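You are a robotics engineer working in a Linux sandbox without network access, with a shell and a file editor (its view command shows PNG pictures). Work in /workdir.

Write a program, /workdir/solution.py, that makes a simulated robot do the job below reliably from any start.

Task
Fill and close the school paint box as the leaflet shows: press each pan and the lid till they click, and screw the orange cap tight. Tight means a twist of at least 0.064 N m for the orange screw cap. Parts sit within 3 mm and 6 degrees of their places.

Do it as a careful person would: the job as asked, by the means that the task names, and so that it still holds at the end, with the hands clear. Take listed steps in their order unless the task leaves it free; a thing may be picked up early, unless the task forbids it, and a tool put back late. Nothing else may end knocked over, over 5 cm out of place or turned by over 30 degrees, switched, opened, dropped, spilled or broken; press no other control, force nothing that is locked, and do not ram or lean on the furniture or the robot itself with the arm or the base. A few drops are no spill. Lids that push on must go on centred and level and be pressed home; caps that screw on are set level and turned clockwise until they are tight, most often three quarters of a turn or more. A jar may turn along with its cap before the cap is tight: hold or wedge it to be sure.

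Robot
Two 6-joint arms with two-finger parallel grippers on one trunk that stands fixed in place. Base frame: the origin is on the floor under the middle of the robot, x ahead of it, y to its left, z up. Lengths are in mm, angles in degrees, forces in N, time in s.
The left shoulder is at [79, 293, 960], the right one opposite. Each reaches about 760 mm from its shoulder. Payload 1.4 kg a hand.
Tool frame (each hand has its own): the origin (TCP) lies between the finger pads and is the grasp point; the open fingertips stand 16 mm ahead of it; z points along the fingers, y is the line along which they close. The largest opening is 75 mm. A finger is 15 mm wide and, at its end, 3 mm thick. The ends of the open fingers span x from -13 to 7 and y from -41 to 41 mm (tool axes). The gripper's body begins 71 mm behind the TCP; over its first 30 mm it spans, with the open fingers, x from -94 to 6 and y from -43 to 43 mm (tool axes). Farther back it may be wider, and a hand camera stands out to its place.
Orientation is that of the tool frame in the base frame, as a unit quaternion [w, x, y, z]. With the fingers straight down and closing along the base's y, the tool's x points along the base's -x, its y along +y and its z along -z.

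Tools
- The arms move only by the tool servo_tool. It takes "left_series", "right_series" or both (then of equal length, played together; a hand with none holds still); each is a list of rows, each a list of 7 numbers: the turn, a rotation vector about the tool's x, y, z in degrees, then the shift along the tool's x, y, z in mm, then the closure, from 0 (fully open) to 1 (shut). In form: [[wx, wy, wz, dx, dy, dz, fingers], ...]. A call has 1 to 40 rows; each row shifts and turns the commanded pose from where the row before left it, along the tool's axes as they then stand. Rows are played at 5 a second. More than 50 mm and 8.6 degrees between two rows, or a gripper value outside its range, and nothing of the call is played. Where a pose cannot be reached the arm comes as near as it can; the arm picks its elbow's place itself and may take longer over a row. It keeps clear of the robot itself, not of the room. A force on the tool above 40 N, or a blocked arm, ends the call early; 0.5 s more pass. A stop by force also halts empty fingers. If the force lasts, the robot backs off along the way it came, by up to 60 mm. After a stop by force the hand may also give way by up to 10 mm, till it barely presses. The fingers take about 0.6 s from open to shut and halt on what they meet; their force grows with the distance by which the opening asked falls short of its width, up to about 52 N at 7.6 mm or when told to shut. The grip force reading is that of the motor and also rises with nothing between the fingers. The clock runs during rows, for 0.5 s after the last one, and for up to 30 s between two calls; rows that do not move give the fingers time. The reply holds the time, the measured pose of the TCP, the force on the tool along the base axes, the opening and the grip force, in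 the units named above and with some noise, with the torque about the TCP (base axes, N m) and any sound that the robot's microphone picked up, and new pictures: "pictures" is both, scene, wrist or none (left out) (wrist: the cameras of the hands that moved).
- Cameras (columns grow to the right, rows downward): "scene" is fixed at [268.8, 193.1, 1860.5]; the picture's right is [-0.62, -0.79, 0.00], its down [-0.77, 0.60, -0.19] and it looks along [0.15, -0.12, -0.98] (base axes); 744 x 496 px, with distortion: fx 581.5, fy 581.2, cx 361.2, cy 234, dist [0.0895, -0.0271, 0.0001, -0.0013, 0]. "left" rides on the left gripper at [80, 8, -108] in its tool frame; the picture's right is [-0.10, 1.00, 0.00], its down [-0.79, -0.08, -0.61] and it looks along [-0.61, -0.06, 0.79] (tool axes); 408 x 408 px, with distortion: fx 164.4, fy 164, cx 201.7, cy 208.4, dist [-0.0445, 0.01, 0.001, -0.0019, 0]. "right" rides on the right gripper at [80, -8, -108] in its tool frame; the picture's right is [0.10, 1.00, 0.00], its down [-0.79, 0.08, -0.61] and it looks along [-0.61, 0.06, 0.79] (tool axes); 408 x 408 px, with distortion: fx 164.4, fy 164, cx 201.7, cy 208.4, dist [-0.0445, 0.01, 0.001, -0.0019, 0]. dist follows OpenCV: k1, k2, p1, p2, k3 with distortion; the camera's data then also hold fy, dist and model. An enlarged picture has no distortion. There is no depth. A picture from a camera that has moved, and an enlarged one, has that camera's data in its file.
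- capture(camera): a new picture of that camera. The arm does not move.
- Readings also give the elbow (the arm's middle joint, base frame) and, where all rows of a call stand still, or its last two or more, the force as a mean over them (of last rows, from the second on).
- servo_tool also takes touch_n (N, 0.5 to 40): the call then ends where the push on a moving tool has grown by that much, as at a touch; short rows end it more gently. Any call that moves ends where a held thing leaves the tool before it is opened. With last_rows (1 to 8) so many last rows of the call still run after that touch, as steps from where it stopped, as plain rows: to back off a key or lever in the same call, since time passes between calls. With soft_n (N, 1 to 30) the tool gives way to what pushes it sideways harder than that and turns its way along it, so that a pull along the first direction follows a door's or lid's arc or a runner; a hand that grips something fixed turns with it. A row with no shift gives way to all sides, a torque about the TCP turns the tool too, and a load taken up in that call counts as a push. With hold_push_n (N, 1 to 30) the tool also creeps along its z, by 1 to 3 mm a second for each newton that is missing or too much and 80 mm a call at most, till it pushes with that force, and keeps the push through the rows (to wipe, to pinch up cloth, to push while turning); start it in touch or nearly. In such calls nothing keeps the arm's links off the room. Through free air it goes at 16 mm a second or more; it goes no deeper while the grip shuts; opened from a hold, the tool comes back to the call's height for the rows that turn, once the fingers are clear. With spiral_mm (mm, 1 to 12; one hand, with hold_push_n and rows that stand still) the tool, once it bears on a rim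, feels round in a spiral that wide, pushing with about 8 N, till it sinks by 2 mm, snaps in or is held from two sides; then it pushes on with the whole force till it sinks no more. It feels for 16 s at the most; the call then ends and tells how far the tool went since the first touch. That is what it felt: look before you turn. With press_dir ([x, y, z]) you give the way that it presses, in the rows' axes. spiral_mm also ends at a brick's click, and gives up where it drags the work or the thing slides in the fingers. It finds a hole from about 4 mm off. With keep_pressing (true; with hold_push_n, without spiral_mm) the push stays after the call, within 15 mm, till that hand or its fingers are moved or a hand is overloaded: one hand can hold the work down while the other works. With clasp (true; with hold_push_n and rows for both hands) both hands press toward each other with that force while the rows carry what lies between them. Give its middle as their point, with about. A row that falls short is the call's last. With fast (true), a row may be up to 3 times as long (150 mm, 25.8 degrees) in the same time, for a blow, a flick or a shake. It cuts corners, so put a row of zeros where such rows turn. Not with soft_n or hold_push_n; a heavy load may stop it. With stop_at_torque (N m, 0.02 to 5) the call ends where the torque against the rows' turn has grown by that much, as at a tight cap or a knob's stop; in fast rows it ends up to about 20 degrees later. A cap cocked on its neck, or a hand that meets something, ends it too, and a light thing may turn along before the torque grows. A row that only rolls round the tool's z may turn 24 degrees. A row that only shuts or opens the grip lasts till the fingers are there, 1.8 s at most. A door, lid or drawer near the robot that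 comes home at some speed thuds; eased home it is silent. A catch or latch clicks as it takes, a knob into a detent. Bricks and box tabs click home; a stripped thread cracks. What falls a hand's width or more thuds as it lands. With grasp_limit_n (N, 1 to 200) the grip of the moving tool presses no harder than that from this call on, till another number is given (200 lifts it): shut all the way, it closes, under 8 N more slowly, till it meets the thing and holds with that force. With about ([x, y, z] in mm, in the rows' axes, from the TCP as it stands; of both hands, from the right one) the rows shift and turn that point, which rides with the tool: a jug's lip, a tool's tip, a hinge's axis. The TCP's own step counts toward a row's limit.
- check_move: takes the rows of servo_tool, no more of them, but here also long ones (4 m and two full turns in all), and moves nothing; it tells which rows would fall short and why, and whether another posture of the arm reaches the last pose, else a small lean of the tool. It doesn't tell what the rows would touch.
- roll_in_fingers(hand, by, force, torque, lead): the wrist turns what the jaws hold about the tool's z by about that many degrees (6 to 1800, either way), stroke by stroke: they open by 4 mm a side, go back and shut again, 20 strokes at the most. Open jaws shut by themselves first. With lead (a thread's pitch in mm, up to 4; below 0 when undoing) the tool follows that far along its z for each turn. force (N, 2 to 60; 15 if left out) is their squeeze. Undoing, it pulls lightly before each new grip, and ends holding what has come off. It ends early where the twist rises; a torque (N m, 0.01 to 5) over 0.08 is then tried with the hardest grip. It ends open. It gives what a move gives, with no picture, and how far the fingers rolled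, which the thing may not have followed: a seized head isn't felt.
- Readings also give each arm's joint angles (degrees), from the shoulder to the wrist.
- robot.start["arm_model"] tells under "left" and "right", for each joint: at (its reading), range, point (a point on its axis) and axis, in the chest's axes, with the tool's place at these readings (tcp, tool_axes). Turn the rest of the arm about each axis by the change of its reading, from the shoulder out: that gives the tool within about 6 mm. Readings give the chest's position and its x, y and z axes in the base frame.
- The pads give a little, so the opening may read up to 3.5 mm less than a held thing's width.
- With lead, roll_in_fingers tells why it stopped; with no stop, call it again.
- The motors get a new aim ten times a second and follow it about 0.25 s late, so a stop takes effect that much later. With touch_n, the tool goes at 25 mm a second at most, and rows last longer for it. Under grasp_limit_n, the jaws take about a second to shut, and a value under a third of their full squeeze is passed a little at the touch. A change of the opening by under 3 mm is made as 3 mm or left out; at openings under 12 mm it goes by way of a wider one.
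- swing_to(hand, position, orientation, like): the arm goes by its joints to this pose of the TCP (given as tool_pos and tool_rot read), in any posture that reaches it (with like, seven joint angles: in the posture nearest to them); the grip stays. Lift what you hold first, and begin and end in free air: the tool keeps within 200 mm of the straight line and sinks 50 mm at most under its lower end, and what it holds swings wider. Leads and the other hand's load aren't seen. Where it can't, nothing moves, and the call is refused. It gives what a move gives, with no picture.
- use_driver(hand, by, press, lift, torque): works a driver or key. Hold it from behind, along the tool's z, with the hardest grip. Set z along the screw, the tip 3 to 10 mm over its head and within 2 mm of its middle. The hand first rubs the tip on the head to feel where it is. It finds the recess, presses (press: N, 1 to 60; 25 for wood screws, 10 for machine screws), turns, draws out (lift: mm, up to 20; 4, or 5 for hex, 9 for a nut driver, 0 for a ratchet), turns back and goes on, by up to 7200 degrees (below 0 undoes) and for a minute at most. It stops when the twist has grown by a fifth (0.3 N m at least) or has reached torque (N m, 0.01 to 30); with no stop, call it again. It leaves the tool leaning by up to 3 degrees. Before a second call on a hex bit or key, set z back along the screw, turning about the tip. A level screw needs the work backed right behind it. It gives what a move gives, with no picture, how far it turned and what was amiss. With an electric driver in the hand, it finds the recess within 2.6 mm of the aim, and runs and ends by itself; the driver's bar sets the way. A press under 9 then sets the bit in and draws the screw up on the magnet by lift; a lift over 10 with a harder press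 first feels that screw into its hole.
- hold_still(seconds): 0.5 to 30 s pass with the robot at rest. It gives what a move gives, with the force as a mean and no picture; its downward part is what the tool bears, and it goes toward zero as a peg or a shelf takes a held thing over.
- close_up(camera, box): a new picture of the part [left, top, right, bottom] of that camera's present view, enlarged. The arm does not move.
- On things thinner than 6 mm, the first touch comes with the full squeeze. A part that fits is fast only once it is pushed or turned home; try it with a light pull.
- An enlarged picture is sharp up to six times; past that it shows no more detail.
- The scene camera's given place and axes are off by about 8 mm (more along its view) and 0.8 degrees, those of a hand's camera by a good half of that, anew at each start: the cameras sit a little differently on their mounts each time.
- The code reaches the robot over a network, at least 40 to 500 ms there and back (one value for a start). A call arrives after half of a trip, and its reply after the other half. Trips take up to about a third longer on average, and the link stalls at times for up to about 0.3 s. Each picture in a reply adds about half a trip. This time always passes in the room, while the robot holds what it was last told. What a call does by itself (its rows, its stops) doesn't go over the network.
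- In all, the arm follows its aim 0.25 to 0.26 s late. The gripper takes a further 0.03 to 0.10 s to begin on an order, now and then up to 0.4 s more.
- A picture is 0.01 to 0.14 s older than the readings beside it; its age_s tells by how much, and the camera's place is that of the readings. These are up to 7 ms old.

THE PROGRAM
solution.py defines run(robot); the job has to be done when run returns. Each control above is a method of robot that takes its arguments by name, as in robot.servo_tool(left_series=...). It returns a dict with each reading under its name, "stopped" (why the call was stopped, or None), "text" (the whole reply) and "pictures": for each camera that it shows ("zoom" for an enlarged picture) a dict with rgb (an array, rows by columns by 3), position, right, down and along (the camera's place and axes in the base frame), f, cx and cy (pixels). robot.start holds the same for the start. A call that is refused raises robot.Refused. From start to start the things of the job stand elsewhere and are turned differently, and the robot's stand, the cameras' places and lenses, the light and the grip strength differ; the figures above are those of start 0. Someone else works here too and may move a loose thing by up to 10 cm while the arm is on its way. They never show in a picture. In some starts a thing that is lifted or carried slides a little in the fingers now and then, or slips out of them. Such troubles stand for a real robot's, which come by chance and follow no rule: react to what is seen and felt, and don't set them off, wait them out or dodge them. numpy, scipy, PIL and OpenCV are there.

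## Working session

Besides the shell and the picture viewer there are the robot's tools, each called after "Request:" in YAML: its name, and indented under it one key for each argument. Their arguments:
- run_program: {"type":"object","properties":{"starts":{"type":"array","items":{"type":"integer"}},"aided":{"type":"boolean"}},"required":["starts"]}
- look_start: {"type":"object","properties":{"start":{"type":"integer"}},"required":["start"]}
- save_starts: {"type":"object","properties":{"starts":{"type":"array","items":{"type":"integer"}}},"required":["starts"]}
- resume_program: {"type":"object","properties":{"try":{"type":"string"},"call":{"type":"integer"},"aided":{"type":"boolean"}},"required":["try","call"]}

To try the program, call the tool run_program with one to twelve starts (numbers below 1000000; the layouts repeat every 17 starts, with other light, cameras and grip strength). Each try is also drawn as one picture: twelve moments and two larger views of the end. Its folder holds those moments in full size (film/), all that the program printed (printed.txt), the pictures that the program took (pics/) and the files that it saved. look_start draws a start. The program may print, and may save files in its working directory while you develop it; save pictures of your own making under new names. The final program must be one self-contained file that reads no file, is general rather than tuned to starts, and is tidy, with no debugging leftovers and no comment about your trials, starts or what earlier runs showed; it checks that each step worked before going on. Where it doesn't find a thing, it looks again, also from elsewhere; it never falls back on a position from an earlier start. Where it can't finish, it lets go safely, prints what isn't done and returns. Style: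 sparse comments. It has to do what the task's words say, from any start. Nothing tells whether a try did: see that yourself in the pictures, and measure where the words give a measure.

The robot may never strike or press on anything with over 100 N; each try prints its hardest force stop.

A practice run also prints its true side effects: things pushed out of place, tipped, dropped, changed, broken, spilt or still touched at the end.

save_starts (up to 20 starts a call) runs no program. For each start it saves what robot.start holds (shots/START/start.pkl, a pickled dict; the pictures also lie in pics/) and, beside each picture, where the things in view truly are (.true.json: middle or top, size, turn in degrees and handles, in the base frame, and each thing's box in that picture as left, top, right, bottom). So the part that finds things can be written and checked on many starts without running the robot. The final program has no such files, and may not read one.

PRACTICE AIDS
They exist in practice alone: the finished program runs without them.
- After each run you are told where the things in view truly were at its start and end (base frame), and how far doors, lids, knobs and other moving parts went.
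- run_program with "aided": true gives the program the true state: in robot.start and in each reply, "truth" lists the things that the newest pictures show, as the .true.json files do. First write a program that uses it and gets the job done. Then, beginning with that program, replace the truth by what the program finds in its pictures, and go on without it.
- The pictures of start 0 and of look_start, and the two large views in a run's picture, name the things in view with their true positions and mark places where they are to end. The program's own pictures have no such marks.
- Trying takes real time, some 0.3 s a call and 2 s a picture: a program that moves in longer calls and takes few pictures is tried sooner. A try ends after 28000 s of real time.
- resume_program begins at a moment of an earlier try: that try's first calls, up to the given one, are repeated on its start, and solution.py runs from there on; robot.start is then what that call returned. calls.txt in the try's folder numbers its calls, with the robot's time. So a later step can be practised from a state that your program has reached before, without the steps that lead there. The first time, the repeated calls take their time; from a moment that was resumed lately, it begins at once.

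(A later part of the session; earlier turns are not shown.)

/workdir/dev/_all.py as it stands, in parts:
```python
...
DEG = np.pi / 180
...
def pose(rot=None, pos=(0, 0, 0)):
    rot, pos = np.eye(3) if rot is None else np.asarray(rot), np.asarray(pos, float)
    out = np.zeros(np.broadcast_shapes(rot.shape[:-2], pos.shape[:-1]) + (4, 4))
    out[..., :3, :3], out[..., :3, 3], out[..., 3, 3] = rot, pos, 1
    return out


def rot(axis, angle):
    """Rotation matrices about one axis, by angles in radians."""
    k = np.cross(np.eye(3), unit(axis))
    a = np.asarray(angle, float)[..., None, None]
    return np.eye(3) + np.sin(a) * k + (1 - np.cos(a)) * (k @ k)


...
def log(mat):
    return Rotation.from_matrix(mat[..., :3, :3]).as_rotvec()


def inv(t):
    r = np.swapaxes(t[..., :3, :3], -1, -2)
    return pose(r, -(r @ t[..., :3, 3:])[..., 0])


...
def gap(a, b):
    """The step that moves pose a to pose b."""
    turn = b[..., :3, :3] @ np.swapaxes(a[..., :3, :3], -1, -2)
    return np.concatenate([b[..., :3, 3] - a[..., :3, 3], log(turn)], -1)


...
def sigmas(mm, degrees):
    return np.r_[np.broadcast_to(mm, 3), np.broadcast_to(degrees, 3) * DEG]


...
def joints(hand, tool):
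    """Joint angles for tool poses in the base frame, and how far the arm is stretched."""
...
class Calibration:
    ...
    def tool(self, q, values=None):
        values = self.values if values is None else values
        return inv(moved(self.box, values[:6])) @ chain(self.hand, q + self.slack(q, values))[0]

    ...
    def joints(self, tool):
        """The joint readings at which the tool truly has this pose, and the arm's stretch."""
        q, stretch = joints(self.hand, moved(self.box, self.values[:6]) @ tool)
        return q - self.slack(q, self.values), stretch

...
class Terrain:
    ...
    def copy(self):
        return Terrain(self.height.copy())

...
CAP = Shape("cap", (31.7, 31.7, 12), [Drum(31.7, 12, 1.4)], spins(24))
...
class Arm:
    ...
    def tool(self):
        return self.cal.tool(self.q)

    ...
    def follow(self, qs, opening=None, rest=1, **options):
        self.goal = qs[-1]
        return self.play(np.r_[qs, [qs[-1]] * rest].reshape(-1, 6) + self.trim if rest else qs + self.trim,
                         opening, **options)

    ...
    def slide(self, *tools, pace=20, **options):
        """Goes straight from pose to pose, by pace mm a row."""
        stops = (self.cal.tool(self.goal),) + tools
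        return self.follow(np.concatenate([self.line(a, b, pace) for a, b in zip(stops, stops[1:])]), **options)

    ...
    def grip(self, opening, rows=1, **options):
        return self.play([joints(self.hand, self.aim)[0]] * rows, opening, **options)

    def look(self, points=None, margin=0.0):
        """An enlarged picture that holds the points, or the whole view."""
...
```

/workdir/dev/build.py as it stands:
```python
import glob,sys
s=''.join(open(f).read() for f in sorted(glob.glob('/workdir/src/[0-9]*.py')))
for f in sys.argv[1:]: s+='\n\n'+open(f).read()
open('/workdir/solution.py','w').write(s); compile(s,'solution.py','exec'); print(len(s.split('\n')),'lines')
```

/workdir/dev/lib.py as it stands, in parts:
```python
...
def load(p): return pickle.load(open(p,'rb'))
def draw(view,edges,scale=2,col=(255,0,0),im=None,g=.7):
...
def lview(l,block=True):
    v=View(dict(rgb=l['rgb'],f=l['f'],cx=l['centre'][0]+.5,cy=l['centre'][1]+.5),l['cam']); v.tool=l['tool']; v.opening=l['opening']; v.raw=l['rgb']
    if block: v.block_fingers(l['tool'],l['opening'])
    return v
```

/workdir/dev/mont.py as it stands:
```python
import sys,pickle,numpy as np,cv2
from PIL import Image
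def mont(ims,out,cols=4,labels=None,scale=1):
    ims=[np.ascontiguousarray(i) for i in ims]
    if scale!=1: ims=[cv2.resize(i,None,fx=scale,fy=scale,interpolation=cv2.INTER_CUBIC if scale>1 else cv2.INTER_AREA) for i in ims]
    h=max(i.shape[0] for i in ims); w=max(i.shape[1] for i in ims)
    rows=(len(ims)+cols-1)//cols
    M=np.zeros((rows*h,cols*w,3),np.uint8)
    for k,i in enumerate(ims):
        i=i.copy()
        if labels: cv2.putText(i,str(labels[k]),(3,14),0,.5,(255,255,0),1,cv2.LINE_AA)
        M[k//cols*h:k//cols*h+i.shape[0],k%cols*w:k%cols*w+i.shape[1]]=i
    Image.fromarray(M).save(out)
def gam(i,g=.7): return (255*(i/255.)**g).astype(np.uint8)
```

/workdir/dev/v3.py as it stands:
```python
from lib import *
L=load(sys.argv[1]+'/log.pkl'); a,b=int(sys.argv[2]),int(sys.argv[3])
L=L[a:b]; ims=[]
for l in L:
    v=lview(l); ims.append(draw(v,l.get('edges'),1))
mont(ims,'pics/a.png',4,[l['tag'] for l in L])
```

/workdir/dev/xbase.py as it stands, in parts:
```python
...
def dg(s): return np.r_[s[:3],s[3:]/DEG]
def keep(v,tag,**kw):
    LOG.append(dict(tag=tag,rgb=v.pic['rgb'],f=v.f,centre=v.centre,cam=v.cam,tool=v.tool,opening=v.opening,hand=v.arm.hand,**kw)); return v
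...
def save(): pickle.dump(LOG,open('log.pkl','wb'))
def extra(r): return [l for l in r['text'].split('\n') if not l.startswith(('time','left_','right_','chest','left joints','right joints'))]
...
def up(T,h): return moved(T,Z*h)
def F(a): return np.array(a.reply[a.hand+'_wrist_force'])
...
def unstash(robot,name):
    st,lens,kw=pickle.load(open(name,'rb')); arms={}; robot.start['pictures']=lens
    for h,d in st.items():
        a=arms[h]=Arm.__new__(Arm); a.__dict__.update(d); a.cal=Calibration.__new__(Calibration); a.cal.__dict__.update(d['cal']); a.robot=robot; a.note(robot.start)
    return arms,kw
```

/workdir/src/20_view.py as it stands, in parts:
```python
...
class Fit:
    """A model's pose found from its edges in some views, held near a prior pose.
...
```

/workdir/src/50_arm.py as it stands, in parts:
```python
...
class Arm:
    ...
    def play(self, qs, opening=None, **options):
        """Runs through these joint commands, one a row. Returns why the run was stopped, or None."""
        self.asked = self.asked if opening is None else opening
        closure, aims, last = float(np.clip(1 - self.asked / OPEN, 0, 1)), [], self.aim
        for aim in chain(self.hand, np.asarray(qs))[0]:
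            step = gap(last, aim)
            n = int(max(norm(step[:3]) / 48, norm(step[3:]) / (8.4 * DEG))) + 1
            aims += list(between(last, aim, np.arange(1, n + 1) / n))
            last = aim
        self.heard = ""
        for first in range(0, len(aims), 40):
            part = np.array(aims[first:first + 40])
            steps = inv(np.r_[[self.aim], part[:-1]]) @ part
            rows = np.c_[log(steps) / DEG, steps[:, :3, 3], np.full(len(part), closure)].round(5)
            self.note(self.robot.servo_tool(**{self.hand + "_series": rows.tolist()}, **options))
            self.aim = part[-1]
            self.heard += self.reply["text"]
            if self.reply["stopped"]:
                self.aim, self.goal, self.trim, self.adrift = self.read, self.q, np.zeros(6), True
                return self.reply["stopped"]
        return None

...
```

Request:
run_program:
  starts: [15]
  aided: true

```text
start 15: the program ran to its end; ended at 112 s after 84 calls; force stops 0; side effects: paint pot cap is still touched; picture: runs/014_start15/film.png
truly, at the start (base frame, mm): paint brush middle [351.0, 270.0, 764.0], turned -90.0 degrees; yellow dabber middle [292.0, 376.0, 761.0], turned -177.0 degrees; green eraser middle [273.0, 166.0, 759.0], turned 13.0 degrees; square water well middle [272.0, 107.0, 764.0], turned 38.0 degrees; white paint pan middle [260.0, -408.0, 755.0], turned 72.0 degrees; yellow paint pan middle [363.0, -329.0, 759.0], turned -36.0 degrees; orange paint pan middle [521.0, -237.0, 759.0], turned 8.0 degrees; red paint pan middle [362.0, -273.0, 759.0], turned 171.0 degrees; pink paint pan middle [491.0, -424.0, 759.0], turned -113.0 degrees; purple paint pan middle [344.0, -396.0, 759.0], turned -18.0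 degrees; blue paint pan middle [474.0, -252.0, 759.0], turned 79.0 degrees; teal paint pan middle [530.0, -319.0, 759.0], turned 28.0 degrees; green paint pan middle [278.0, -274.0, 759.0], turned 97.0 degrees; brown paint pan middle [454.0, -187.0, 759.0], turned 53.0 degrees; grey paint pan middle [455.0, -369.0, 759.0], turned -30.0 degrees; black paint pan middle [254.0, -349.0, 747.0], turned -11.0 degrees
truly, at the end (base frame, mm): paint brush middle [351.0, 270.0, 764.0], turned -90.0 degrees; yellow dabber middle [292.0, 376.0, 761.0], turned -177.0 degrees; green eraser middle [273.0, 166.0, 759.0], turned 13.0 degrees; square water well middle [466.0, -98.0, 769.0], turned 0.0 degrees; white paint pan middle [261.0, -408.0, 755.0], turned 74.0 degrees; yellow paint pan middle [363.0, -329.0, 759.0], turned -36.0 degrees; red paint pan middle [362.0, -273.0, 759.0], turned 171.0 degrees; pink paint pan middle [491.0, -424.0, 759.0], turned -113.0 degrees; purple paint pan middle [344.0, -396.0, 759.0], turned -18.0 degrees; blue paint pan middle [474.0, -252.0, 759.0], turned 79.0 degrees; teal paint pan middle [530.0, -319.0, 759.0], turned 28.0 degrees; green paint pan middle [278.0, -274.0, 759.0], turned 97.0 degrees; brown paint pan middle [454.0, -187.0, 759.0], turned 53.0 degrees; grey paint pan middle [455.0, -369.0, 759.0], turned -30.0 degrees; black paint pan middle [254.0, -349.0, 747.0], turned -11.0 degrees; orange screw cap middle [465.0, -99.0, 782.0], turned 86.0 degrees
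box not found 0.6414603011487108
== well right w 34.0 cost 1.99 1.09 tilt 0 g [ 0.   0.  13.9] t 54.0
  pre 0.81 [-0.4   1.82  4.81  0.31 -0.38 -0.21] miss [ 2.46 -1.19 -0.62 -0.39  0.1  -0.08]
  near 0.81 [-0.15  0.17  0.57  0.19 -0.08 -0.08] miss [ 0.18  0.18 -0.01 -0.19  0.01  0.07]
  grip 33.1 29.4
  hand 0.76 106 [ 0.49  0.02  0.05  0.08  0.27 -0.31] sd [0.28 0.18 0.44]
  hand2 0.8 107 [ 0.22 -0.05  1.3  -0.04 -1.72  0.22] sd [0.28 0.17 0.41]
  high True 0.96 256 corr [-0.16 -1.34 -0.81] err [  0.24   2.23 -23.12  -1.61  -0.04   0.58] F [5.  3.5 0.2]
  low True 0.96 228 corr [ 0.61 -0.62  0.47] err [ -0.97   0.46 -11.91  -0.27   0.3    0.14] F [-1.8 -1.4 -0.2]
  low True 0.97 226 corr [ 0.6  -0.62  0.36] err [ -1.11  -0.13 -11.15   0.01   0.01   0.15] F [-0.5 -1.  -0.4]
  low True 0.97 226 corr [ 0.49 -0.45  0.34] err [ -1.12  -0.17 -11.11   0.02   0.01   0.14] F [ 0.4 -0.2  0. ]
  hand3 0.81 107 [ 0.24  0.09 -0.25 -0.18 -0.01  0.12] sd [0.3  0.18 0.43]
  in True 0.98 209 corr [ 0.4  -0.02  0.53] err [ 0.32  0.3  -0.82  0.16 -0.02  0.03] F [-1.9 -1.7  2.5]
  open 40.1
== cap right w 31.7 cost 0.13 0.0 tilt 0 g [ 0.  0. 16.] t 83.7
  pre 0.96 [-0.49  1.72  0.09  0.12 -0.02 -0.  ] miss [-0.3   0.33  0.3   0.1   0.07 -0.08]
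  near 0.96 [ 1.   -0.98 -0.44  0.02  0.04  0.  ] miss [-0.79  0.1   0.76 -0.16 -0.1  -0.09]
  grip 30.6 14.1
  hand 0.96 42 [ 0.53  0.19 -0.92  0.28  0.59 -0.  ] sd [0.42 0.16 0.72]
  hand2 0.94 42 [ 0.1   0.   -0.15 -0.06  0.24  0.  ] sd [0.33 0.15 0.56]
  high True 0.97 349 corr [-0.53  1.28  0.37] err [  1.15  -1.92 -27.32  -0.02   0.31   0.14] F [-1.1 -1.  -0.9]
  low True 0.93 295 corr [-0.18  0.65  0.01] err [ 0.17  0.21 -9.3   0.05 -0.29  0.1 ] F [-1.5 -1.1 -0.4]
  hand3 0.94 42 [ 0.11 -0.01 -0.23  0.13  0.69  0.01] sd [0.42 0.16 0.73]
  in True 0.9 261 corr [-0.55  0.47  0.41] err [-0.65  0.35 -0.69  0.47  0.4   0.13] F [0.5 1.5 3.4]
stash at 111.6
```

```bash
cd /workdir && tail -3 runs/014_start15/calls.txt && ls runs/014_start15 && python - <<'E'
import sys; sys.path.insert(0,'dev')
from lib import *
L=load('runs/014_start15/log.pkl'); L=[L[i] for i in (0,1,3,9,10,11,-2,-1)]
mont([draw(lview(l),l.get('edges'),1) for l in L],'pics/a.png',4,[l['tag'] for l in L])
E
cat > dev/x6.py <<'E'
def about(T,c,ang): return pose(None,c)@pose(rot(Z,ang*DEG))@pose(None,-np.asarray(c))@T
def run(robot):
    arms,kw=unstash(robot,'/workdir/runs/014_start15/state.pkl'); a=arms['right']; H,goal,w=kw['H'],kw['goal'],kw['w']
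    T0=a.cal.tool(a.goal); c=goal[:3,3]; print(a.q/DEG)
    def M(): return np.array(a.reply['right_moment'])
    def snap(tag):
        v=keep(a.look(c,24),tag); f=Fit(CAP.edges,[v],goal,sigmas(2,3),(3,2,1,.7)); print('   cap',round(f.share,2),dg(gap(goal,f.pose)))
    def turn(a0,a1,step=8):
        angs=np.linspace(a0,a1,int(abs(a1-a0)/step)+2)[1:]
        return a.follow(a.cal.joints(np.array([about(T0,c,x) for x in angs]))[0])
    def yaw(): return round(gap(T0,a.tool)[5]/DEG,1)
    now=0; snap('0')
    for stroke in range(6):
        for end in range(now-20,-61,-20):
            turn(now,end); now=end; print(stroke,end,yaw(),'z',round((a.tool@H)[2,3],1),F(a),M(),a.opening)
        snap(f's{stroke}')
        tr=a.trim.copy(); g=a.goal; T1=T0; T0=up(T0,gap(a.cal.tool(a.goal),a.tool)[2]); turn(now,now); a.grip(w+8,2); turn(now,60); now=60; a.grip(0,grasp_limit_n=8); T0=T1
        print('  regrip',a.opening,a.reply['right_gripper_force']); 
    save()
E
python dev/build.py dev/xbase.py dev/x6.py
```

```text
82 110.3 s close_up
83 110.4 s close_up
84 111.6 s hold_still
calls.txt
film
film.png
log.pkl
pics
printed.txt
solution.py
state.pkl
1151 lines
```

View /workdir/pics/a.png

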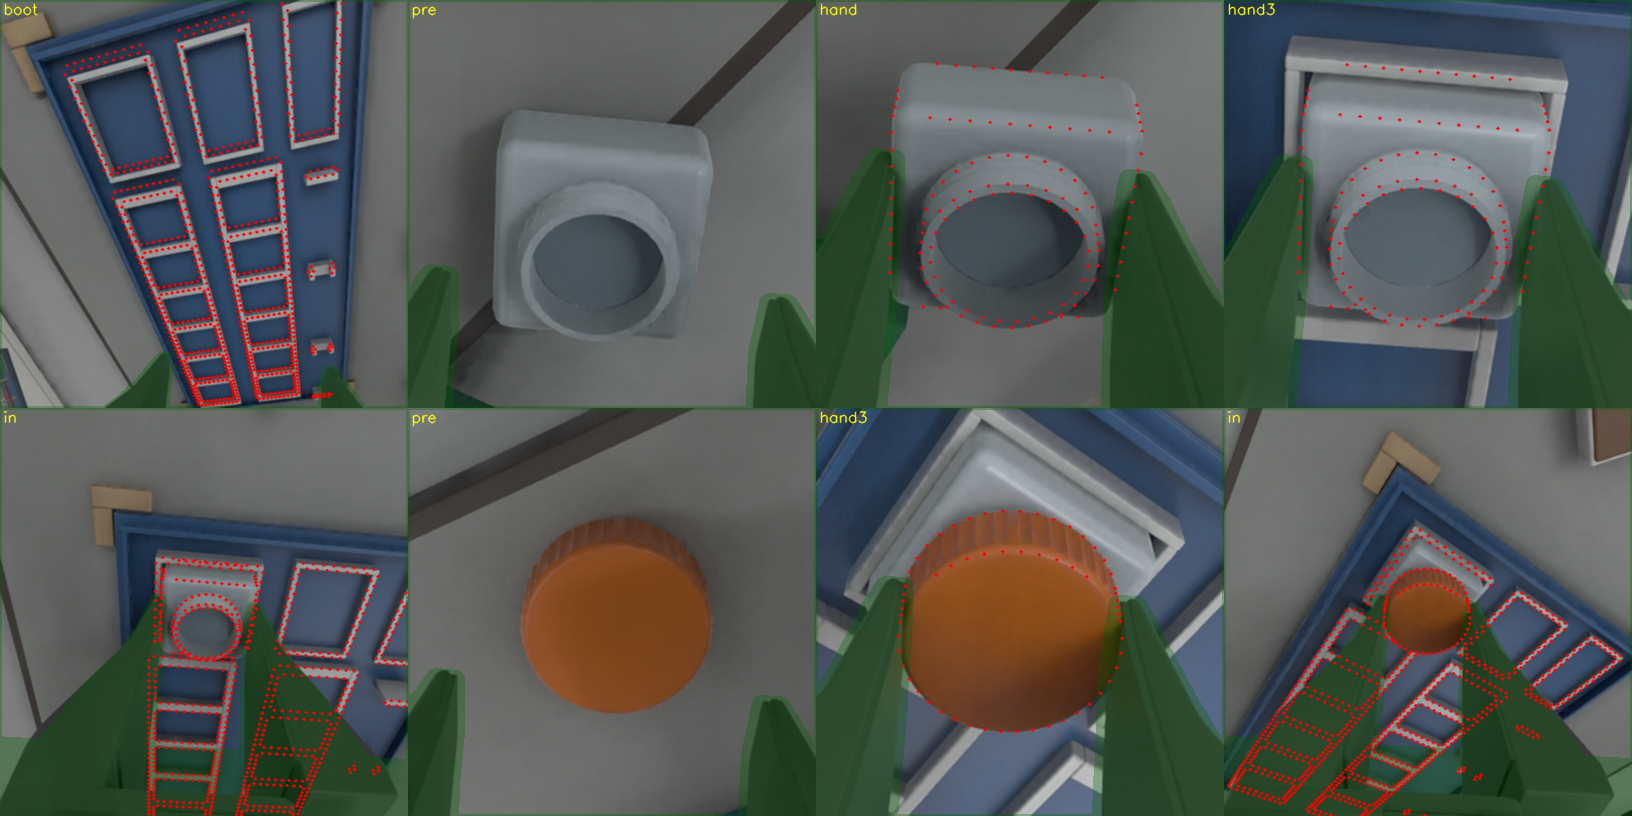

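Request:
resume_program:
  try: "runs/014_start15"
  call: 84
  aided: true

```text
start 15: the program ran to its end; ended at 210 s after 64 calls; force stops 0; side effects: paint pot cap is still touched; picture: runs/015_start15/film.png
truly, at the start (base frame, mm): paint brush middle [351.0, 270.0, 764.0], turned -90.0 degrees; yellow dabber middle [292.0, 376.0, 761.0], turned -177.0 degrees; green eraser middle [273.0, 166.0, 759.0], turned 13.0 degrees; square water well middle [272.0, 107.0, 764.0], turned 38.0 degrees; white paint pan middle [260.0, -408.0, 755.0], turned 72.0 degrees; yellow paint pan middle [363.0, -329.0, 759.0], turned -36.0 degrees; orange paint pan middle [521.0, -237.0, 759.0], turned 8.0 degrees; red paint pan middle [362.0, -273.0, 759.0], turned 171.0 degrees; pink paint pan middle [491.0, -424.0, 759.0], turned -113.0 degrees; purple paint pan middle [344.0, -396.0, 759.0], turned -18.0 degrees; blue paint pan middle [474.0, -252.0, 759.0], turned 79.0 degrees; teal paint pan middle [530.0, -319.0, 759.0], turned 28.0 degrees; green paint pan middle [278.0, -274.0, 759.0], turned 97.0 degrees; brown paint pan middle [454.0, -187.0, 759.0], turned 53.0 degrees; grey paint pan middle [455.0, -369.0, 759.0], turned -30.0 degrees; black paint pan middle [254.0, -349.0, 747.0], turned -11.0 degrees
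truly, at the end (base frame, mm): paint brush middle [351.0, 270.0, 764.0], turned -90.0 degrees; yellow dabber middle [292.0, 376.0, 761.0], turned -177.0 degrees; green eraser middle [273.0, 166.0, 759.0], turned 13.0 degrees; square water well middle [468.0, -108.0, 776.0], turned 1.0 degrees; white paint pan middle [260.0, -408.0, 755.0], turned 75.0 degrees; yellow paint pan middle [363.0, -329.0, 759.0], turned -36.0 degrees; orange paint pan middle [521.0, -237.0, 759.0], turned 8.0 degrees; red paint pan middle [362.0, -273.0, 759.0], turned 171.0 degrees; pink paint pan middle [491.0, -424.0, 759.0], turned -113.0 degrees; purple paint pan middle [344.0, -396.0, 759.0], turned -18.0 degrees; blue paint pan middle [474.0, -252.0, 759.0], turned 79.0 degrees; teal paint pan middle [530.0, -319.0, 759.0], turned 28.0 degrees; green paint pan middle [278.0, -274.0, 759.0], turned 97.0 degrees; brown paint pan middle [454.0, -187.0, 759.0], turned 53.0 degrees; grey paint pan middle [455.0, -369.0, 759.0], turned -30.0 degrees; black paint pan middle [254.0, -349.0, 747.0], turned -11.0 degrees
]
   cap 0.94 [ 0.84 -0.54  0.05 -0.33 -0.31 -0.  ]
0 -20 -19.8 z 30.1 [-2.  -0.9  1.8] [0.01 0.02 0.  ] 30.6
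0 -40 -39.7 z 30.1 [-3.8 -1.9  1.8] [-0.01 -0.01  0.03] 30.6
0 -60 -59.7 z 29.7 [-3.6 -3.1  3. ] [-0.03  0.09  0.03] 30.6
   cap 0.98 [-0.05 -0.42 -0.36 -1.05  0.15  0.  ]
  regrip 30.5 11.5
1 40 6.6 z 24.8 [-2.4 -0.5  0. ] [-0.02  0.05  0.02] 30.5
1 20 -13.3 z 24.5 [-1.6 -0.6 -0.8] [0.02 0.   0.02] 30.5
1 0 -32.9 z 24.5 [-2.  -1.  -0.8] [-0.02  0.03  0.06] 30.6
1 -20 -53.0 z 24.5 [-2.6 -0.6 -0.9] [-0.01 -0.03  0.01] 30.6
1 -40 -73.3 z 24.3 [5.6 4.8 0.1] [-0.03  0.04  0.06] 30.6
1 -60 -93.2 z 24.1 [-1.4 -1.3  1.1] [0.01 0.02 0.04] 30.6
   cap 0.98 [-0.48 -1.26 -0.24 -0.21  0.79 -0.  ]
  regrip 30.8 10.3
2 40 6.7 z 24.2 [-5.7 -2.   1.5] [0.03 0.03 0.04] 30.8
2 20 -12.9 z 24.7 [-0.3 -1.4 -0.6] [0.02 0.07 0.1 ] 30.8
2 0 -32.7 z 25.1 [-2.6 -0.7  0.1] [-0.04 -0.01  0.06] 30.8
2 -20 -52.7 z 25.4 [-1.8 -1.5 -0.3] [0.   0.02 0.1 ] 30.8
2 -40 -73.0 z 25.8 [ 7.1  4.4 -0.3] [-0.1   0.02  0.06] 30.8
2 -60 -92.7 z 25.8 [1.4 1.5 0.3] [-0.01  0.03  0.15] 30.8
   cap 0.98 [-0.57 -1.71  0.75  0.05  0.16  0.  ]
  regrip 30.8 10.1
3 40 6.7 z 24.7 [-1.8 -0.1  0.6] [ 0.   -0.03  0.06] 30.8
3 20 -12.9 z 25.3 [-0.9 -1.3 -0.2] [-0.06  0.02  0.06] 30.8
3 0 -33.2 z 25.1 [-1.6 -0.6 -0.2] [-0.02  0.    0.06] 30.7
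3 -20 -53.0 z 25.3 [-1.5 -0.4  0. ] [-0.06  0.05  0.05] 30.7
3 -40 -73.1 z 25.2 [-1.7 -1.   0.5] [-0.03  0.04  0.07] 30.7
3 -60 -93.0 z 25.0 [-0.3  0.5  0.1] [-0.01  0.04  0.06] 30.7
   cap 0.97 [-0.23 -1.49 -0.68 -0.5   0.68 -0.  ]
  regrip 29.4 8.3
4 40 6.2 z 26.1 [ 0.1 -2.2  0.7] [-0.03 -0.03  0.1 ] 29.4
4 20 -13.8 z 26.9 [-0.7 -2.4  0.5] [-0.06 -0.07  0.12] 26.8
  !! right ['stopped in row 4 (right hand): the held thing left the tool; the comma']
4 0 -34.3 z 32.5 [-4.6 -3.9  1.1] [-0.07 -0.01  0.04] 10.8
4 -20 -20.7 z 34.8 [-1.2 -4.4  1.9] [-0.06 -0.04  0.03] 0.0
4 -40 -40.5 z 35.7 [-1.5 -5.3  2.3] [-0.02 -0.02  0.02] 0.0
4 -60 -60.2 z 35.3 [-2.  -4.6  3. ] [-0.03 -0.01  0.02] 0.0
   cap 0.5 [-0.25 -0.21 -0.3   0.14 -0.75 -0.  ]
  regrip 34.6 8.1
5 40 6.6 z 31.9 [-0.7 -1.   1.4] [-0.04  0.05  0.02] 33.4
5 20 -13.1 z 32.4 [-4.7 -3.2  3.2] [0.03 0.02 0.01] 33.4
5 0 -33.2 z 30.5 [-1.  -1.1  2.1] [ 0.03 -0.02  0.05] 33.4
5 -20 -53.2 z 31.7 [-2.4 -2.3  0.9] [-0.02  0.02  0.03] 33.4
5 -40 -73.1 z 30.4 [-1.  -0.6  2.3] [-0.02  0.05  0.01] 33.4
5 -60 -93.2 z 31.8 [-3.2 -1.4  0.6] [-0.04 -0.01  0.04] 33.4
   cap 0.46 [ 0.6  -0.05 -1.53 -1.5   2.3   0.03]
  regrip 0.0 0.0
```

```bash
cd /workdir && head -3 runs/015_start15/printed.txt; python dev/v3.py runs/015_start15 0 8; cat > dev/x3.py <<'E'
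def about(T,c,ang): return pose(None,c)@pose(rot(Z,ang*DEG))@pose(None,-np.asarray(c))@T
def run(robot):
    arms,kw=unstash(robot,'/workdir/runs/014_start15/state.pkl'); a=arms['right']; H,goal,w=kw['H'],kw['goal'],kw['w']
    a.grip(45,2); a.slide(up(a.cal.tool(a.goal),40)); T0=a.cal.tool(a.goal); c=goal[:3,3]
    for x in (20,30,40,60):
        a.follow(a.cal.joints(np.array([about(T0,c,x)]))[0]); print(x,a.q/DEG,a.goal/DEG,a.reply['stopped'],extra(a.reply))
E
python dev/build.py dev/xbase.py dev/x3.py
```

```text
[ 31.87  50.69  73.83  56.57   0.3  -90.9 ]
   cap 0.94 [ 0.84 -0.54  0.05 -0.33 -0.31 -0.  ]
0 -20 -19.8 z 30.1 [-2.  -0.9  1.8] [0.01 0.02 0.  ] 30.6
1138 lines
```

View /workdir/pics/a.png

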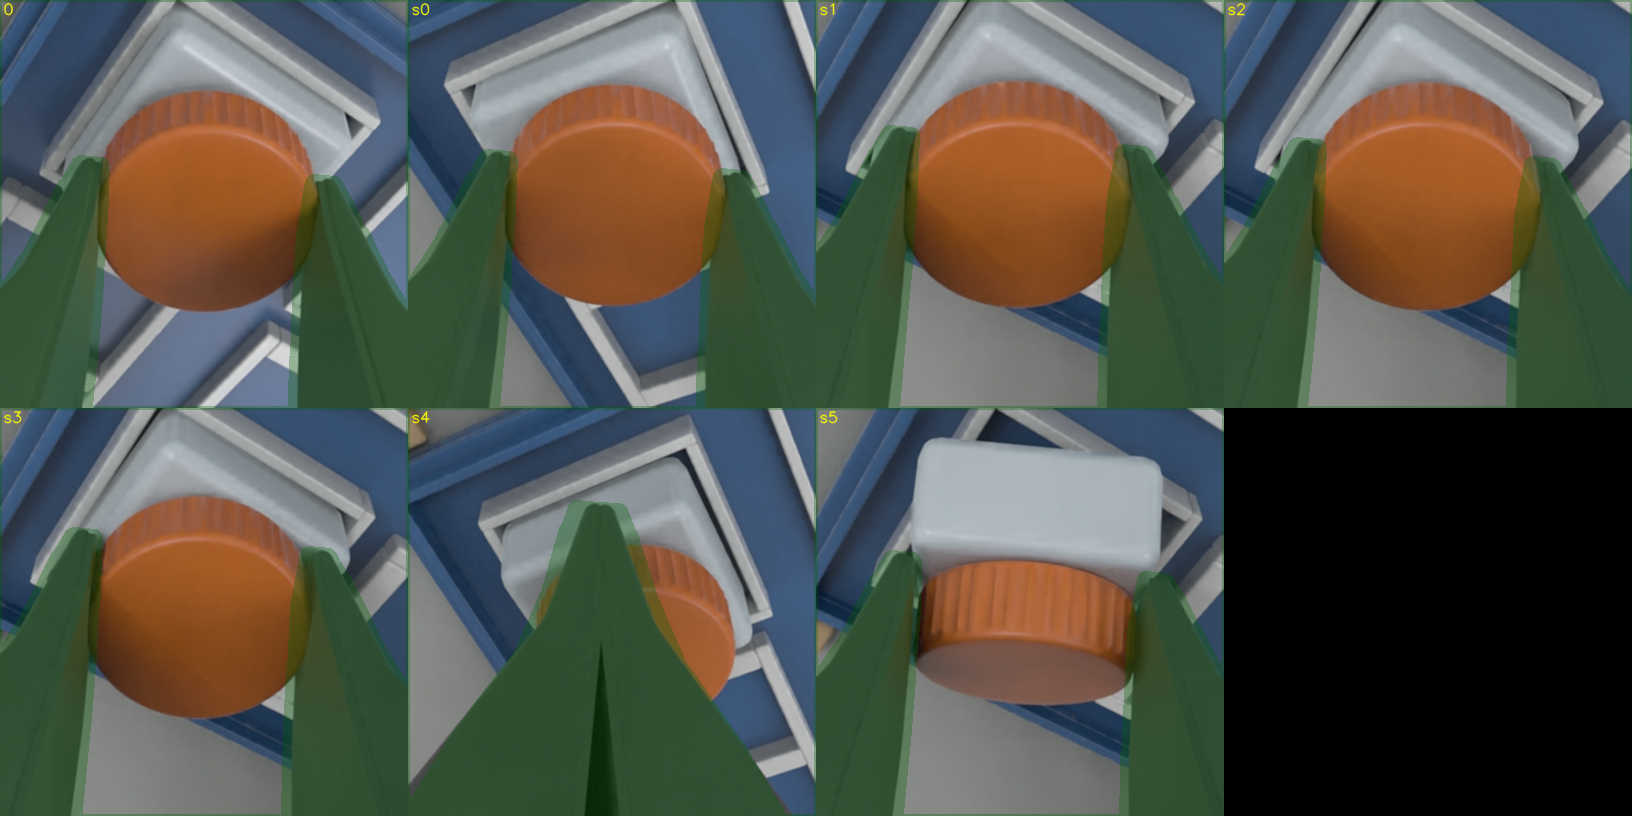

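Request:
resume_program:
  try: "runs/014_start15"
  call: 84
  aided: true

```text
start 15: the program ran to its end; ended at 118 s after 6 calls; force stops 0; side effects: none; picture: runs/016_start15/film.png
truly, at the start (base frame, mm): paint brush middle [351.0, 270.0, 764.0], turned -90.0 degrees; yellow dabber middle [292.0, 376.0, 761.0], turned -177.0 degrees; green eraser middle [273.0, 166.0, 759.0], turned 13.0 degrees; square water well middle [272.0, 107.0, 764.0], turned 38.0 degrees; white paint pan middle [260.0, -408.0, 755.0], turned 72.0 degrees; yellow paint pan middle [363.0, -329.0, 759.0], turned -36.0 degrees; orange paint pan middle [521.0, -237.0, 759.0], turned 8.0 degrees; red paint pan middle [362.0, -273.0, 759.0], turned 171.0 degrees; pink paint pan middle [491.0, -424.0, 759.0], turned -113.0 degrees; purple paint pan middle [344.0, -396.0, 759.0], turned -18.0 degrees; blue paint pan middle [474.0, -252.0, 759.0], turned 79.0 degrees; teal paint pan middle [530.0, -319.0, 759.0], turned 28.0 degrees; green paint pan middle [278.0, -274.0, 759.0], turned 97.0 degrees; brown paint pan middle [454.0, -187.0, 759.0], turned 53.0 degrees; grey paint pan middle [455.0, -369.0, 759.0], turned -30.0 degrees; black paint pan middle [254.0, -349.0, 747.0], turned -11.0 degrees
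truly, at the end (base frame, mm): paint brush middle [351.0, 270.0, 764.0], turned -90.0 degrees; yellow dabber middle [292.0, 376.0, 761.0], turned -177.0 degrees; square water well middle [465.0, -98.0, 768.0], turned 0.0 degrees; yellow paint pan middle [363.0, -329.0, 759.0], turned -36.0 degrees; orange paint pan middle [521.0, -237.0, 759.0], turned 8.0 degrees; red paint pan middle [362.0, -273.0, 759.0], turned 171.0 degrees; purple paint pan middle [344.0, -396.0, 759.0], turned -18.0 degrees; blue paint pan middle [474.0, -252.0, 759.0], turned 79.0 degrees; green paint pan middle [278.0, -274.0, 759.0], turned 97.0 degrees; brown paint pan middle [454.0, -187.0, 759.0], turned 53.0 degrees; black paint pan middle [254.0, -349.0, 747.0], turned -11.0 degrees; orange screw cap middle [465.0, -98.0, 782.0], turned 86.0 degrees; clear lid middle [467.0, 273.0, 777.0], turned -90.0 degrees; paint case middle [425.0, -10.0, 761.0], turned -90.0 degrees; paint box kit board middle [410.0, -10.0, 752.0], turned -90.0 degrees; leaflet middle [720.0, 7.0, 873.0], turned -98.0 degrees
20 [  31.79   45.29   76.34   60.49    0.04 -110.87] [  31.82   44.22   76.98   59.98    0.06 -111.05] None []
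30 [  31.78   43.96   78.57   59.18   -0.18 -117.48] [  31.45   42.7    79.67   58.92   -0.01 -121.42] None ['right hand out of reach, approached as far as the arm can: row 2 (row 2: joint 6 at its end (1 is at the shoulder); short by 2.0 mm and 3.0 degrees)']
40 [  31.86   43.82   78.89   59.17   -0.17 -117.5 ] [  30.91   41.35   82.04   58.     -0.1  -131.96] None ['right hand out of reach, approached as far as the arm can: row 1 (row 1: joint 6 at its end (1 is at the shoulder); short by 1.0 mm and 5.0 degrees)']
60 [  31.86   43.91   78.82   59.14   -0.17 -117.65] [  29.4    39.31   85.58   56.63   -0.32 -153.48] None ['right hand out of reach, approached as far as the arm can: row 1 (row 1: joint 6 at its end (1 is at the shoulder); short by 1.0 mm and 7.0 degrees)']
```

```bash
cd /workdir && python - <<'E'
s=open('src/50_arm.py').read()
s=s.replace('''            if self.reply["stopped"]:
                self.aim, self.goal, self.trim, self.adrift = self.read, self.q, np.zeros(6), True
                return self.reply["stopped"]
''','''            if self.reply["stopped"] or "out of reach" in self.reply["text"]:
                self.aim, self.goal, self.trim, self.adrift = self.read, self.q, np.zeros(6), True
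                return self.reply["stopped"] or "out of reach"
''')
open('src/50_arm.py','w').write(s)
E
cat > dev/x6.py <<'E'
def about(T,c,ang): return pose(None,c)@pose(rot(Z,ang*DEG))@pose(None,-np.asarray(c))@T
def run(robot):
    arms,kw=unstash(robot,'/workdir/runs/014_start15/state.pkl'); a=arms['right']; H,goal,w=kw['H'],kw['goal'],kw['w']
    T0=a.tool; c=(a.tool@H)[:3,3]; a.trim=0*a.trim
    def M(): return np.array(a.reply['right_moment'])
    def snap(tag):
        v=keep(a.look(c,24),tag); f=Fit(CAP.edges,[v],goal,sigmas(2,3),(3,2,1,.7)); print('   cap',round(f.share,2),dg(gap(goal,f.pose)))
    def turn(a0,a1,push,step=8,rest=3):
        angs=np.linspace(a0,a1,int(abs(a1-a0)/step)+2)[1:]; qs=a.cal.joints(np.array([about(T0,c,x) for x in angs]))[0]; out=[]
        for q in qs: a.goal=q; out.append(q+a.load(-push*Z,c))
        return a.play(out+out[-1:]*rest)
    def yaw(): return round(log((a.tool@inv(T0)))[2]/DEG,1)
    now=0; total=0; a.grip(0,grasp_limit_n=30); snap('0')
    for stroke in range(4):
        while now>-150:
            step=30 if total<120 else 10
            r=turn(now,now-step,4); now-=step; total+=step; print(total,round(yaw()-now,1),'z',round((a.tool@H)[2,3],1),F(a),M(),a.opening)
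            if r or M()[2]>.6 or 'heard' in a.heard: snap('end'); save(); return
            if total>420: snap('end'); save(); return
        snap(f's{stroke}')
        turn(now,now,0); a.grip(w+8,2); turn(now,0,0); now=0; a.grip(0)
    save()
E
python dev/build.py dev/xbase.py dev/x6.py
```

```text
1154 lines
```

Request:
resume_program:
  try: "runs/014_start15"
  call: 84
  aided: true

```text
start 15: the program ran to its end; ended at 187 s after 48 calls; force stops 0; side effects: paint pot cap is still touched; picture: runs/017_start15/film.png
truly, at the start (base frame, mm): paint brush middle [351.0, 270.0, 764.0], turned -90.0 degrees; yellow dabber middle [292.0, 376.0, 761.0], turned -177.0 degrees; green eraser middle [273.0, 166.0, 759.0], turned 13.0 degrees; square water well middle [272.0, 107.0, 764.0], turned 38.0 degrees; white paint pan middle [260.0, -408.0, 755.0], turned 72.0 degrees; yellow paint pan middle [363.0, -329.0, 759.0], turned -36.0 degrees; orange paint pan middle [521.0, -237.0, 759.0], turned 8.0 degrees; red paint pan middle [362.0, -273.0, 759.0], turned 171.0 degrees; pink paint pan middle [491.0, -424.0, 759.0], turned -113.0 degrees; purple paint pan middle [344.0, -396.0, 759.0], turned -18.0 degrees; blue paint pan middle [474.0, -252.0, 759.0], turned 79.0 degrees; teal paint pan middle [530.0, -319.0, 759.0], turned 28.0 degrees; green paint pan middle [278.0, -274.0, 759.0], turned 97.0 degrees; brown paint pan middle [454.0, -187.0, 759.0], turned 53.0 degrees; grey paint pan middle [455.0, -369.0, 759.0], turned -30.0 degrees; black paint pan middle [254.0, -349.0, 747.0], turned -11.0 degrees
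truly, at the end (base frame, mm): paint brush middle [351.0, 270.0, 764.0], turned -90.0 degrees; yellow dabber middle [292.0, 376.0, 761.0], turned -177.0 degrees; square water well middle [465.0, -98.0, 768.0], turned -3.0 degrees; yellow paint pan middle [363.0, -329.0, 759.0], turned -36.0 degrees; orange paint pan middle [521.0, -237.0, 759.0], turned 8.0 degrees; red paint pan middle [362.0, -273.0, 759.0], turned 171.0 degrees; pink paint pan middle [491.0, -424.0, 759.0], turned -113.0 degrees; purple paint pan middle [344.0, -396.0, 759.0], turned -18.0 degrees; blue paint pan middle [474.0, -252.0, 759.0], turned 79.0 degrees; teal paint pan middle [530.0, -319.0, 759.0], turned 28.0 degrees; brown paint pan middle [454.0, -187.0, 759.0], turned 53.0 degrees; grey paint pan middle [455.0, -369.0, 759.0], turned -30.0 degrees; orange screw cap middle [465.0, -98.0, 779.0], turned 22.0 degrees; clear lid middle [467.0, 273.0, 777.0], turned -90.0 degrees; paint case middle [425.0, -10.0, 761.0], turned -90.0 degrees; paint box kit board middle [410.0, -10.0, 752.0], turned -90.0 degrees
   cap 0.96 [ 0.82 -0.85  0.08 -0.23 -0.32 -0.  ]
30 0.3 z 29.9 [-0.8 -0.6  3.2] [-0.09  0.04  0.04] 30.4
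60 0.7 z 29.9 [-1.6 -0.3  2.3] [0.01 0.01 0.04] 30.4
90 0.5 z 29.2 [0.3 0.2 3.1] [ 0.   -0.01  0.01] 30.4
120 0.4 z 28.9 [1.7 0.3 4.7] [0.02 0.02 0.03] 30.4
130 0.2 z 28.8 [0.7 0.3 3.9] [0.05 0.02 0.03] 30.4
140 0.3 z 28.6 [-0.6 -0.4  2.6] [ 0.07 -0.02  0.01] 30.4
150 0.3 z 28.5 [0.5 0.9 3.6] [ 0.03  0.03 -0.01] 30.4
   cap 0.98 [-0.78 -0.49 -1.18  0.04  1.4  -0.  ]
160 0.5 z 27.3 [-1.2 -0.9  2.4] [-0.04  0.01  0.01] 30.7
170 0.5 z 27.4 [ 0.5 -1.   3.4] [-0.03  0.    0.02] 30.7
180 0.2 z 27.3 [-1.1 -1.   2.3] [0.   0.01 0.04] 30.7
190 0.3 z 27.2 [-0.4  0.6  2.4] [-0.04  0.01  0.05] 30.7
200 0.3 z 27.1 [-0.3 -0.2  3.1] [ 0.01 -0.01  0.02] 30.7
210 0.3 z 27.2 [2.8 1.4 3.8] [-0.03  0.02 -0.01] 30.7
220 0.2 z 27.0 [-0.5 -1.1  2.6] [-0.02  0.02  0.01] 30.7
230 0.3 z 26.7 [-0.6 -0.8  2.8] [0.07 0.   0.04] 30.7
240 0.6 z 26.5 [0.3 0.6 4. ] [-0.02 -0.03  0.04] 30.7
250 0.3 z 26.9 [-0.7 -0.3  1.7] [ 0.03 -0.06 -0.01] 30.7
260 0.4 z 26.3 [2.2 0.5 3.3] [0.02 0.   0.  ] 30.7
270 0.4 z 26.5 [0.8 0.9 2.7] [0.02 0.02 0.02] 30.7
280 0.6 z 26.4 [-2.6 -0.8  2.1] [-0.01  0.    0.02] 30.7
290 0.3 z 26.0 [ 1.4 -0.1  3.4] [0.02 0.   0.03] 30.7
300 0.5 z 25.9 [1.5 1.4 3.3] [ 0.05 -0.01  0.03] 30.7
   cap 0.98 [-0.52 -1.22 -1.77 -0.18  1.84 -0.  ]
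310 0.1 z 27.7 [-1.6 -1.3  2.6] [-0.01  0.03  0.03] 30.4
320 0.3 z 27.7 [0.  0.1 3.5] [-0.02  0.    0.02] 30.4
330 0.0 z 27.6 [-0.5 -1.4  3.5] [-0.02 -0.02  0.03] 30.4
340 0.2 z 27.9 [-2.4 -1.9  2.6] [ 0.01 -0.03  0.05] 30.4
350 0.4 z 27.7 [-1.1 -0.8  2.8] [ 0.01 -0.03  0.04] 30.4
360 0.3 z 27.5 [-0.5 -0.1  3.2] [ 0.03 -0.07  0.01] 30.4
370 0.2 z 27.7 [-2.6 -0.9  2. ] [0.02 0.   0.05] 30.4
380 0.4 z 27.6 [-1.8 -0.8  3.3] [0.07 0.01 0.03] 30.4
390 0.5 z 27.3 [1.3 1.  3.5] [ 0.   -0.02  0.  ] 30.4
400 0.4 z 27.3 [ 1.1 -0.3  3.3] [0.01 0.   0.02] 30.4
410 0.6 z 27.1 [0.9 0.5 3.2] [ 0.   -0.01  0.04] 30.4
420 0.3 z 27.1 [0.9 1.5 3.4] [0.   0.   0.04] 30.4
430 0.3 z 27.2 [1.5 0.8 3.4] [-0.03  0.    0.04] 30.4
   cap 0.97 [-0.3  -1.13 -2.43 -0.24  1.99  0.  ]
```

```bash
cd /workdir && sed -i 's/step=30 if total<120 else 10/step=75 if total<400 else 10/; s/total>420/total>900/; s/range(4)/range(7)/' dev/x6.py && python dev/build.py dev/xbase.py dev/x6.py
```

```text
1154 lines
```

Request:
resume_program:
  try: "runs/014_start15"
  call: 84
  aided: true

```text
start 15: the program ran to its end; ended at 202 s after 51 calls; force stops 0; side effects: paint pot cap is still touched; picture: runs/018_start15/film.png
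truly, at the start (base frame, mm): paint brush middle [351.0, 270.0, 764.0], turned -90.0 degrees; yellow dabber middle [292.0, 376.0, 761.0], turned -177.0 degrees; green eraser middle [273.0, 166.0, 759.0], turned 13.0 degrees; square water well middle [272.0, 107.0, 764.0], turned 38.0 degrees; white paint pan middle [260.0, -408.0, 755.0], turned 72.0 degrees; yellow paint pan middle [363.0, -329.0, 759.0], turned -36.0 degrees; orange paint pan middle [521.0, -237.0, 759.0], turned 8.0 degrees; red paint pan middle [362.0, -273.0, 759.0], turned 171.0 degrees; pink paint pan middle [491.0, -424.0, 759.0], turned -113.0 degrees; purple paint pan middle [344.0, -396.0, 759.0], turned -18.0 degrees; blue paint pan middle [474.0, -252.0, 759.0], turned 79.0 degrees; teal paint pan middle [530.0, -319.0, 759.0], turned 28.0 degrees; green paint pan middle [278.0, -274.0, 759.0], turned 97.0 degrees; brown paint pan middle [454.0, -187.0, 759.0], turned 53.0 degrees; grey paint pan middle [455.0, -369.0, 759.0], turned -30.0 degrees; black paint pan middle [254.0, -349.0, 747.0], turned -11.0 degrees
truly, at the end (base frame, mm): paint brush middle [351.0, 270.0, 764.0], turned -90.0 degrees; yellow dabber middle [292.0, 376.0, 761.0], turned -177.0 degrees; green eraser middle [273.0, 166.0, 759.0], turned 13.0 degrees; square water well middle [464.0, -99.0, 768.0], turned 0.0 degrees; yellow paint pan middle [363.0, -329.0, 759.0], turned -36.0 degrees; orange paint pan middle [521.0, -237.0, 759.0], turned 8.0 degrees; red paint pan middle [362.0, -273.0, 759.0], turned 170.0 degrees; pink paint pan middle [491.0, -424.0, 759.0], turned -114.0 degrees; purple paint pan middle [344.0, -396.0, 759.0], turned -18.0 degrees; blue paint pan middle [474.0, -252.0,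 759.0], turned 79.0 degrees; brown paint pan middle [454.0, -187.0, 759.0], turned 53.0 degrees; grey paint pan middle [455.0, -369.0, 759.0], turned -30.0 degrees; orange screw cap middle [464.0, -99.0, 779.0], turned -95.0 degrees; clear lid middle [467.0, 273.0, 777.0], turned -90.0 degrees; paint case middle [425.0, -10.0, 761.0], turned -90.0 degrees; paint box kit board middle [410.0, -10.0, 752.0], turned -90.0 degrees
   cap 0.96 [ 0.82 -0.85  0.08 -0.23 -0.32 -0.  ]
75 0.5 z 29.8 [6.5 2.7 3.7] [-0.05  0.13  0.07] 30.4
150 0.3 z 28.7 [-1.2 -0.1  1.8] [ 0.09 -0.01  0.04] 30.4
   cap 0.98 [-1.06 -0.56 -1.25 -0.08  1.16 -0.  ]
225 0.4 z 27.4 [-3.4 -0.8  3.6] [ 0.02 -0.04 -0.02] 30.7
300 0.5 z 26.6 [1.  0.8 2.8] [ 0.03 -0.09  0.03] 30.7
   cap 0.97 [-0.96 -1.63 -1.95  0.14  1.97 -0.  ]
375 0.4 z 28.6 [-1.7 -1.2  1.5] [0.04 0.   0.02] 30.4
450 0.3 z 27.9 [1.8 1.5 4.3] [ 0.03 -0.01  0.03] 30.4
   cap 0.98 [-1.07 -1.54 -2.69  0.17  1.85 -0.  ]
460 0.5 z 27.5 [-0.3 -0.7  3.1] [0.02 0.02 0.03] 30.2
470 0.3 z 27.6 [-0.4 -1.7  3.2] [-0.02  0.02  0.03] 30.2
480 0.1 z 27.6 [-0.2 -0.7  3.2] [-0.01  0.04  0.01] 30.2
490 0.3 z 27.5 [-1.  -1.5  2.5] [-0.01  0.05  0.  ] 30.2
500 0.4 z 27.3 [-1.5 -0.8  3.3] [0.01 0.   0.04] 30.2
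510 0.3 z 27.5 [0.4 0.1 3.5] [-0.02  0.07  0.01] 30.2
520 0.1 z 27.5 [-1.4 -0.8  3.1] [0.   0.11 0.  ] 30.2
530 0.6 z 27.2 [0.4 0.5 3.1] [0.05 0.09 0.04] 30.2
540 0.8 z 27.1 [-1.4 -0.5  1.3] [0.06 0.01 0.1 ] 30.2
550 0.8 z 27.1 [-0.3 -1.   3. ] [0.02 0.03 0.15] 30.2
560 2.2 z 27.0 [ 0.2 -1.3  2. ] [0.04 0.02 0.33] 30.0
570 3.1 z 26.3 [1.  0.2 2.4] [-0.03  0.01  0.53] 29.9
580 2.6 z 25.9 [ 0.  -0.4  2.3] [ 0.02 -0.01  0.42] 30.6
590 1.0 z 25.7 [-1.  -1.4  2.7] [-0.02 -0.04  0.17] 30.1
600 2.4 z 25.7 [1.7 0.5 3. ] [-0.03 -0.01  0.4 ] 29.7
   cap 0.96 [-1.2  -1.3  -2.74  0.12  1.72 -0.01]
610 1.5 z 26.9 [-1.1 -0.3  2.5] [-0.03 -0.01  0.31] 30.4
620 2.3 z 26.7 [-2.3 -1.8  2.4] [-0.01 -0.02  0.34] 30.0
630 2.9 z 26.3 [-1.2 -1.1  2.4] [-0.03  0.    0.42] 29.8
640 2.6 z 26.4 [-1.1  0.3  2. ] [-0.05  0.04  0.37] 30.4
650 2.3 z 26.3 [-0.4 -0.1  1.6] [-0.04 -0.01  0.25] 29.1
660 0.6 z 25.0 [-4.  -1.1  2.8] [-0.03 -0.04  0.11] 23.4
  !! right ['stopped in row 3 (right hand): the held thing left the tool; the comma']
670 0.7 z 26.5 [ 0.8  0.4 -0.4] [ 0.02 -0.02  0.  ] 0.0
   cap 0.43 [-0.88 -1.69  0.34  0.06 -0.31  0.  ]
```

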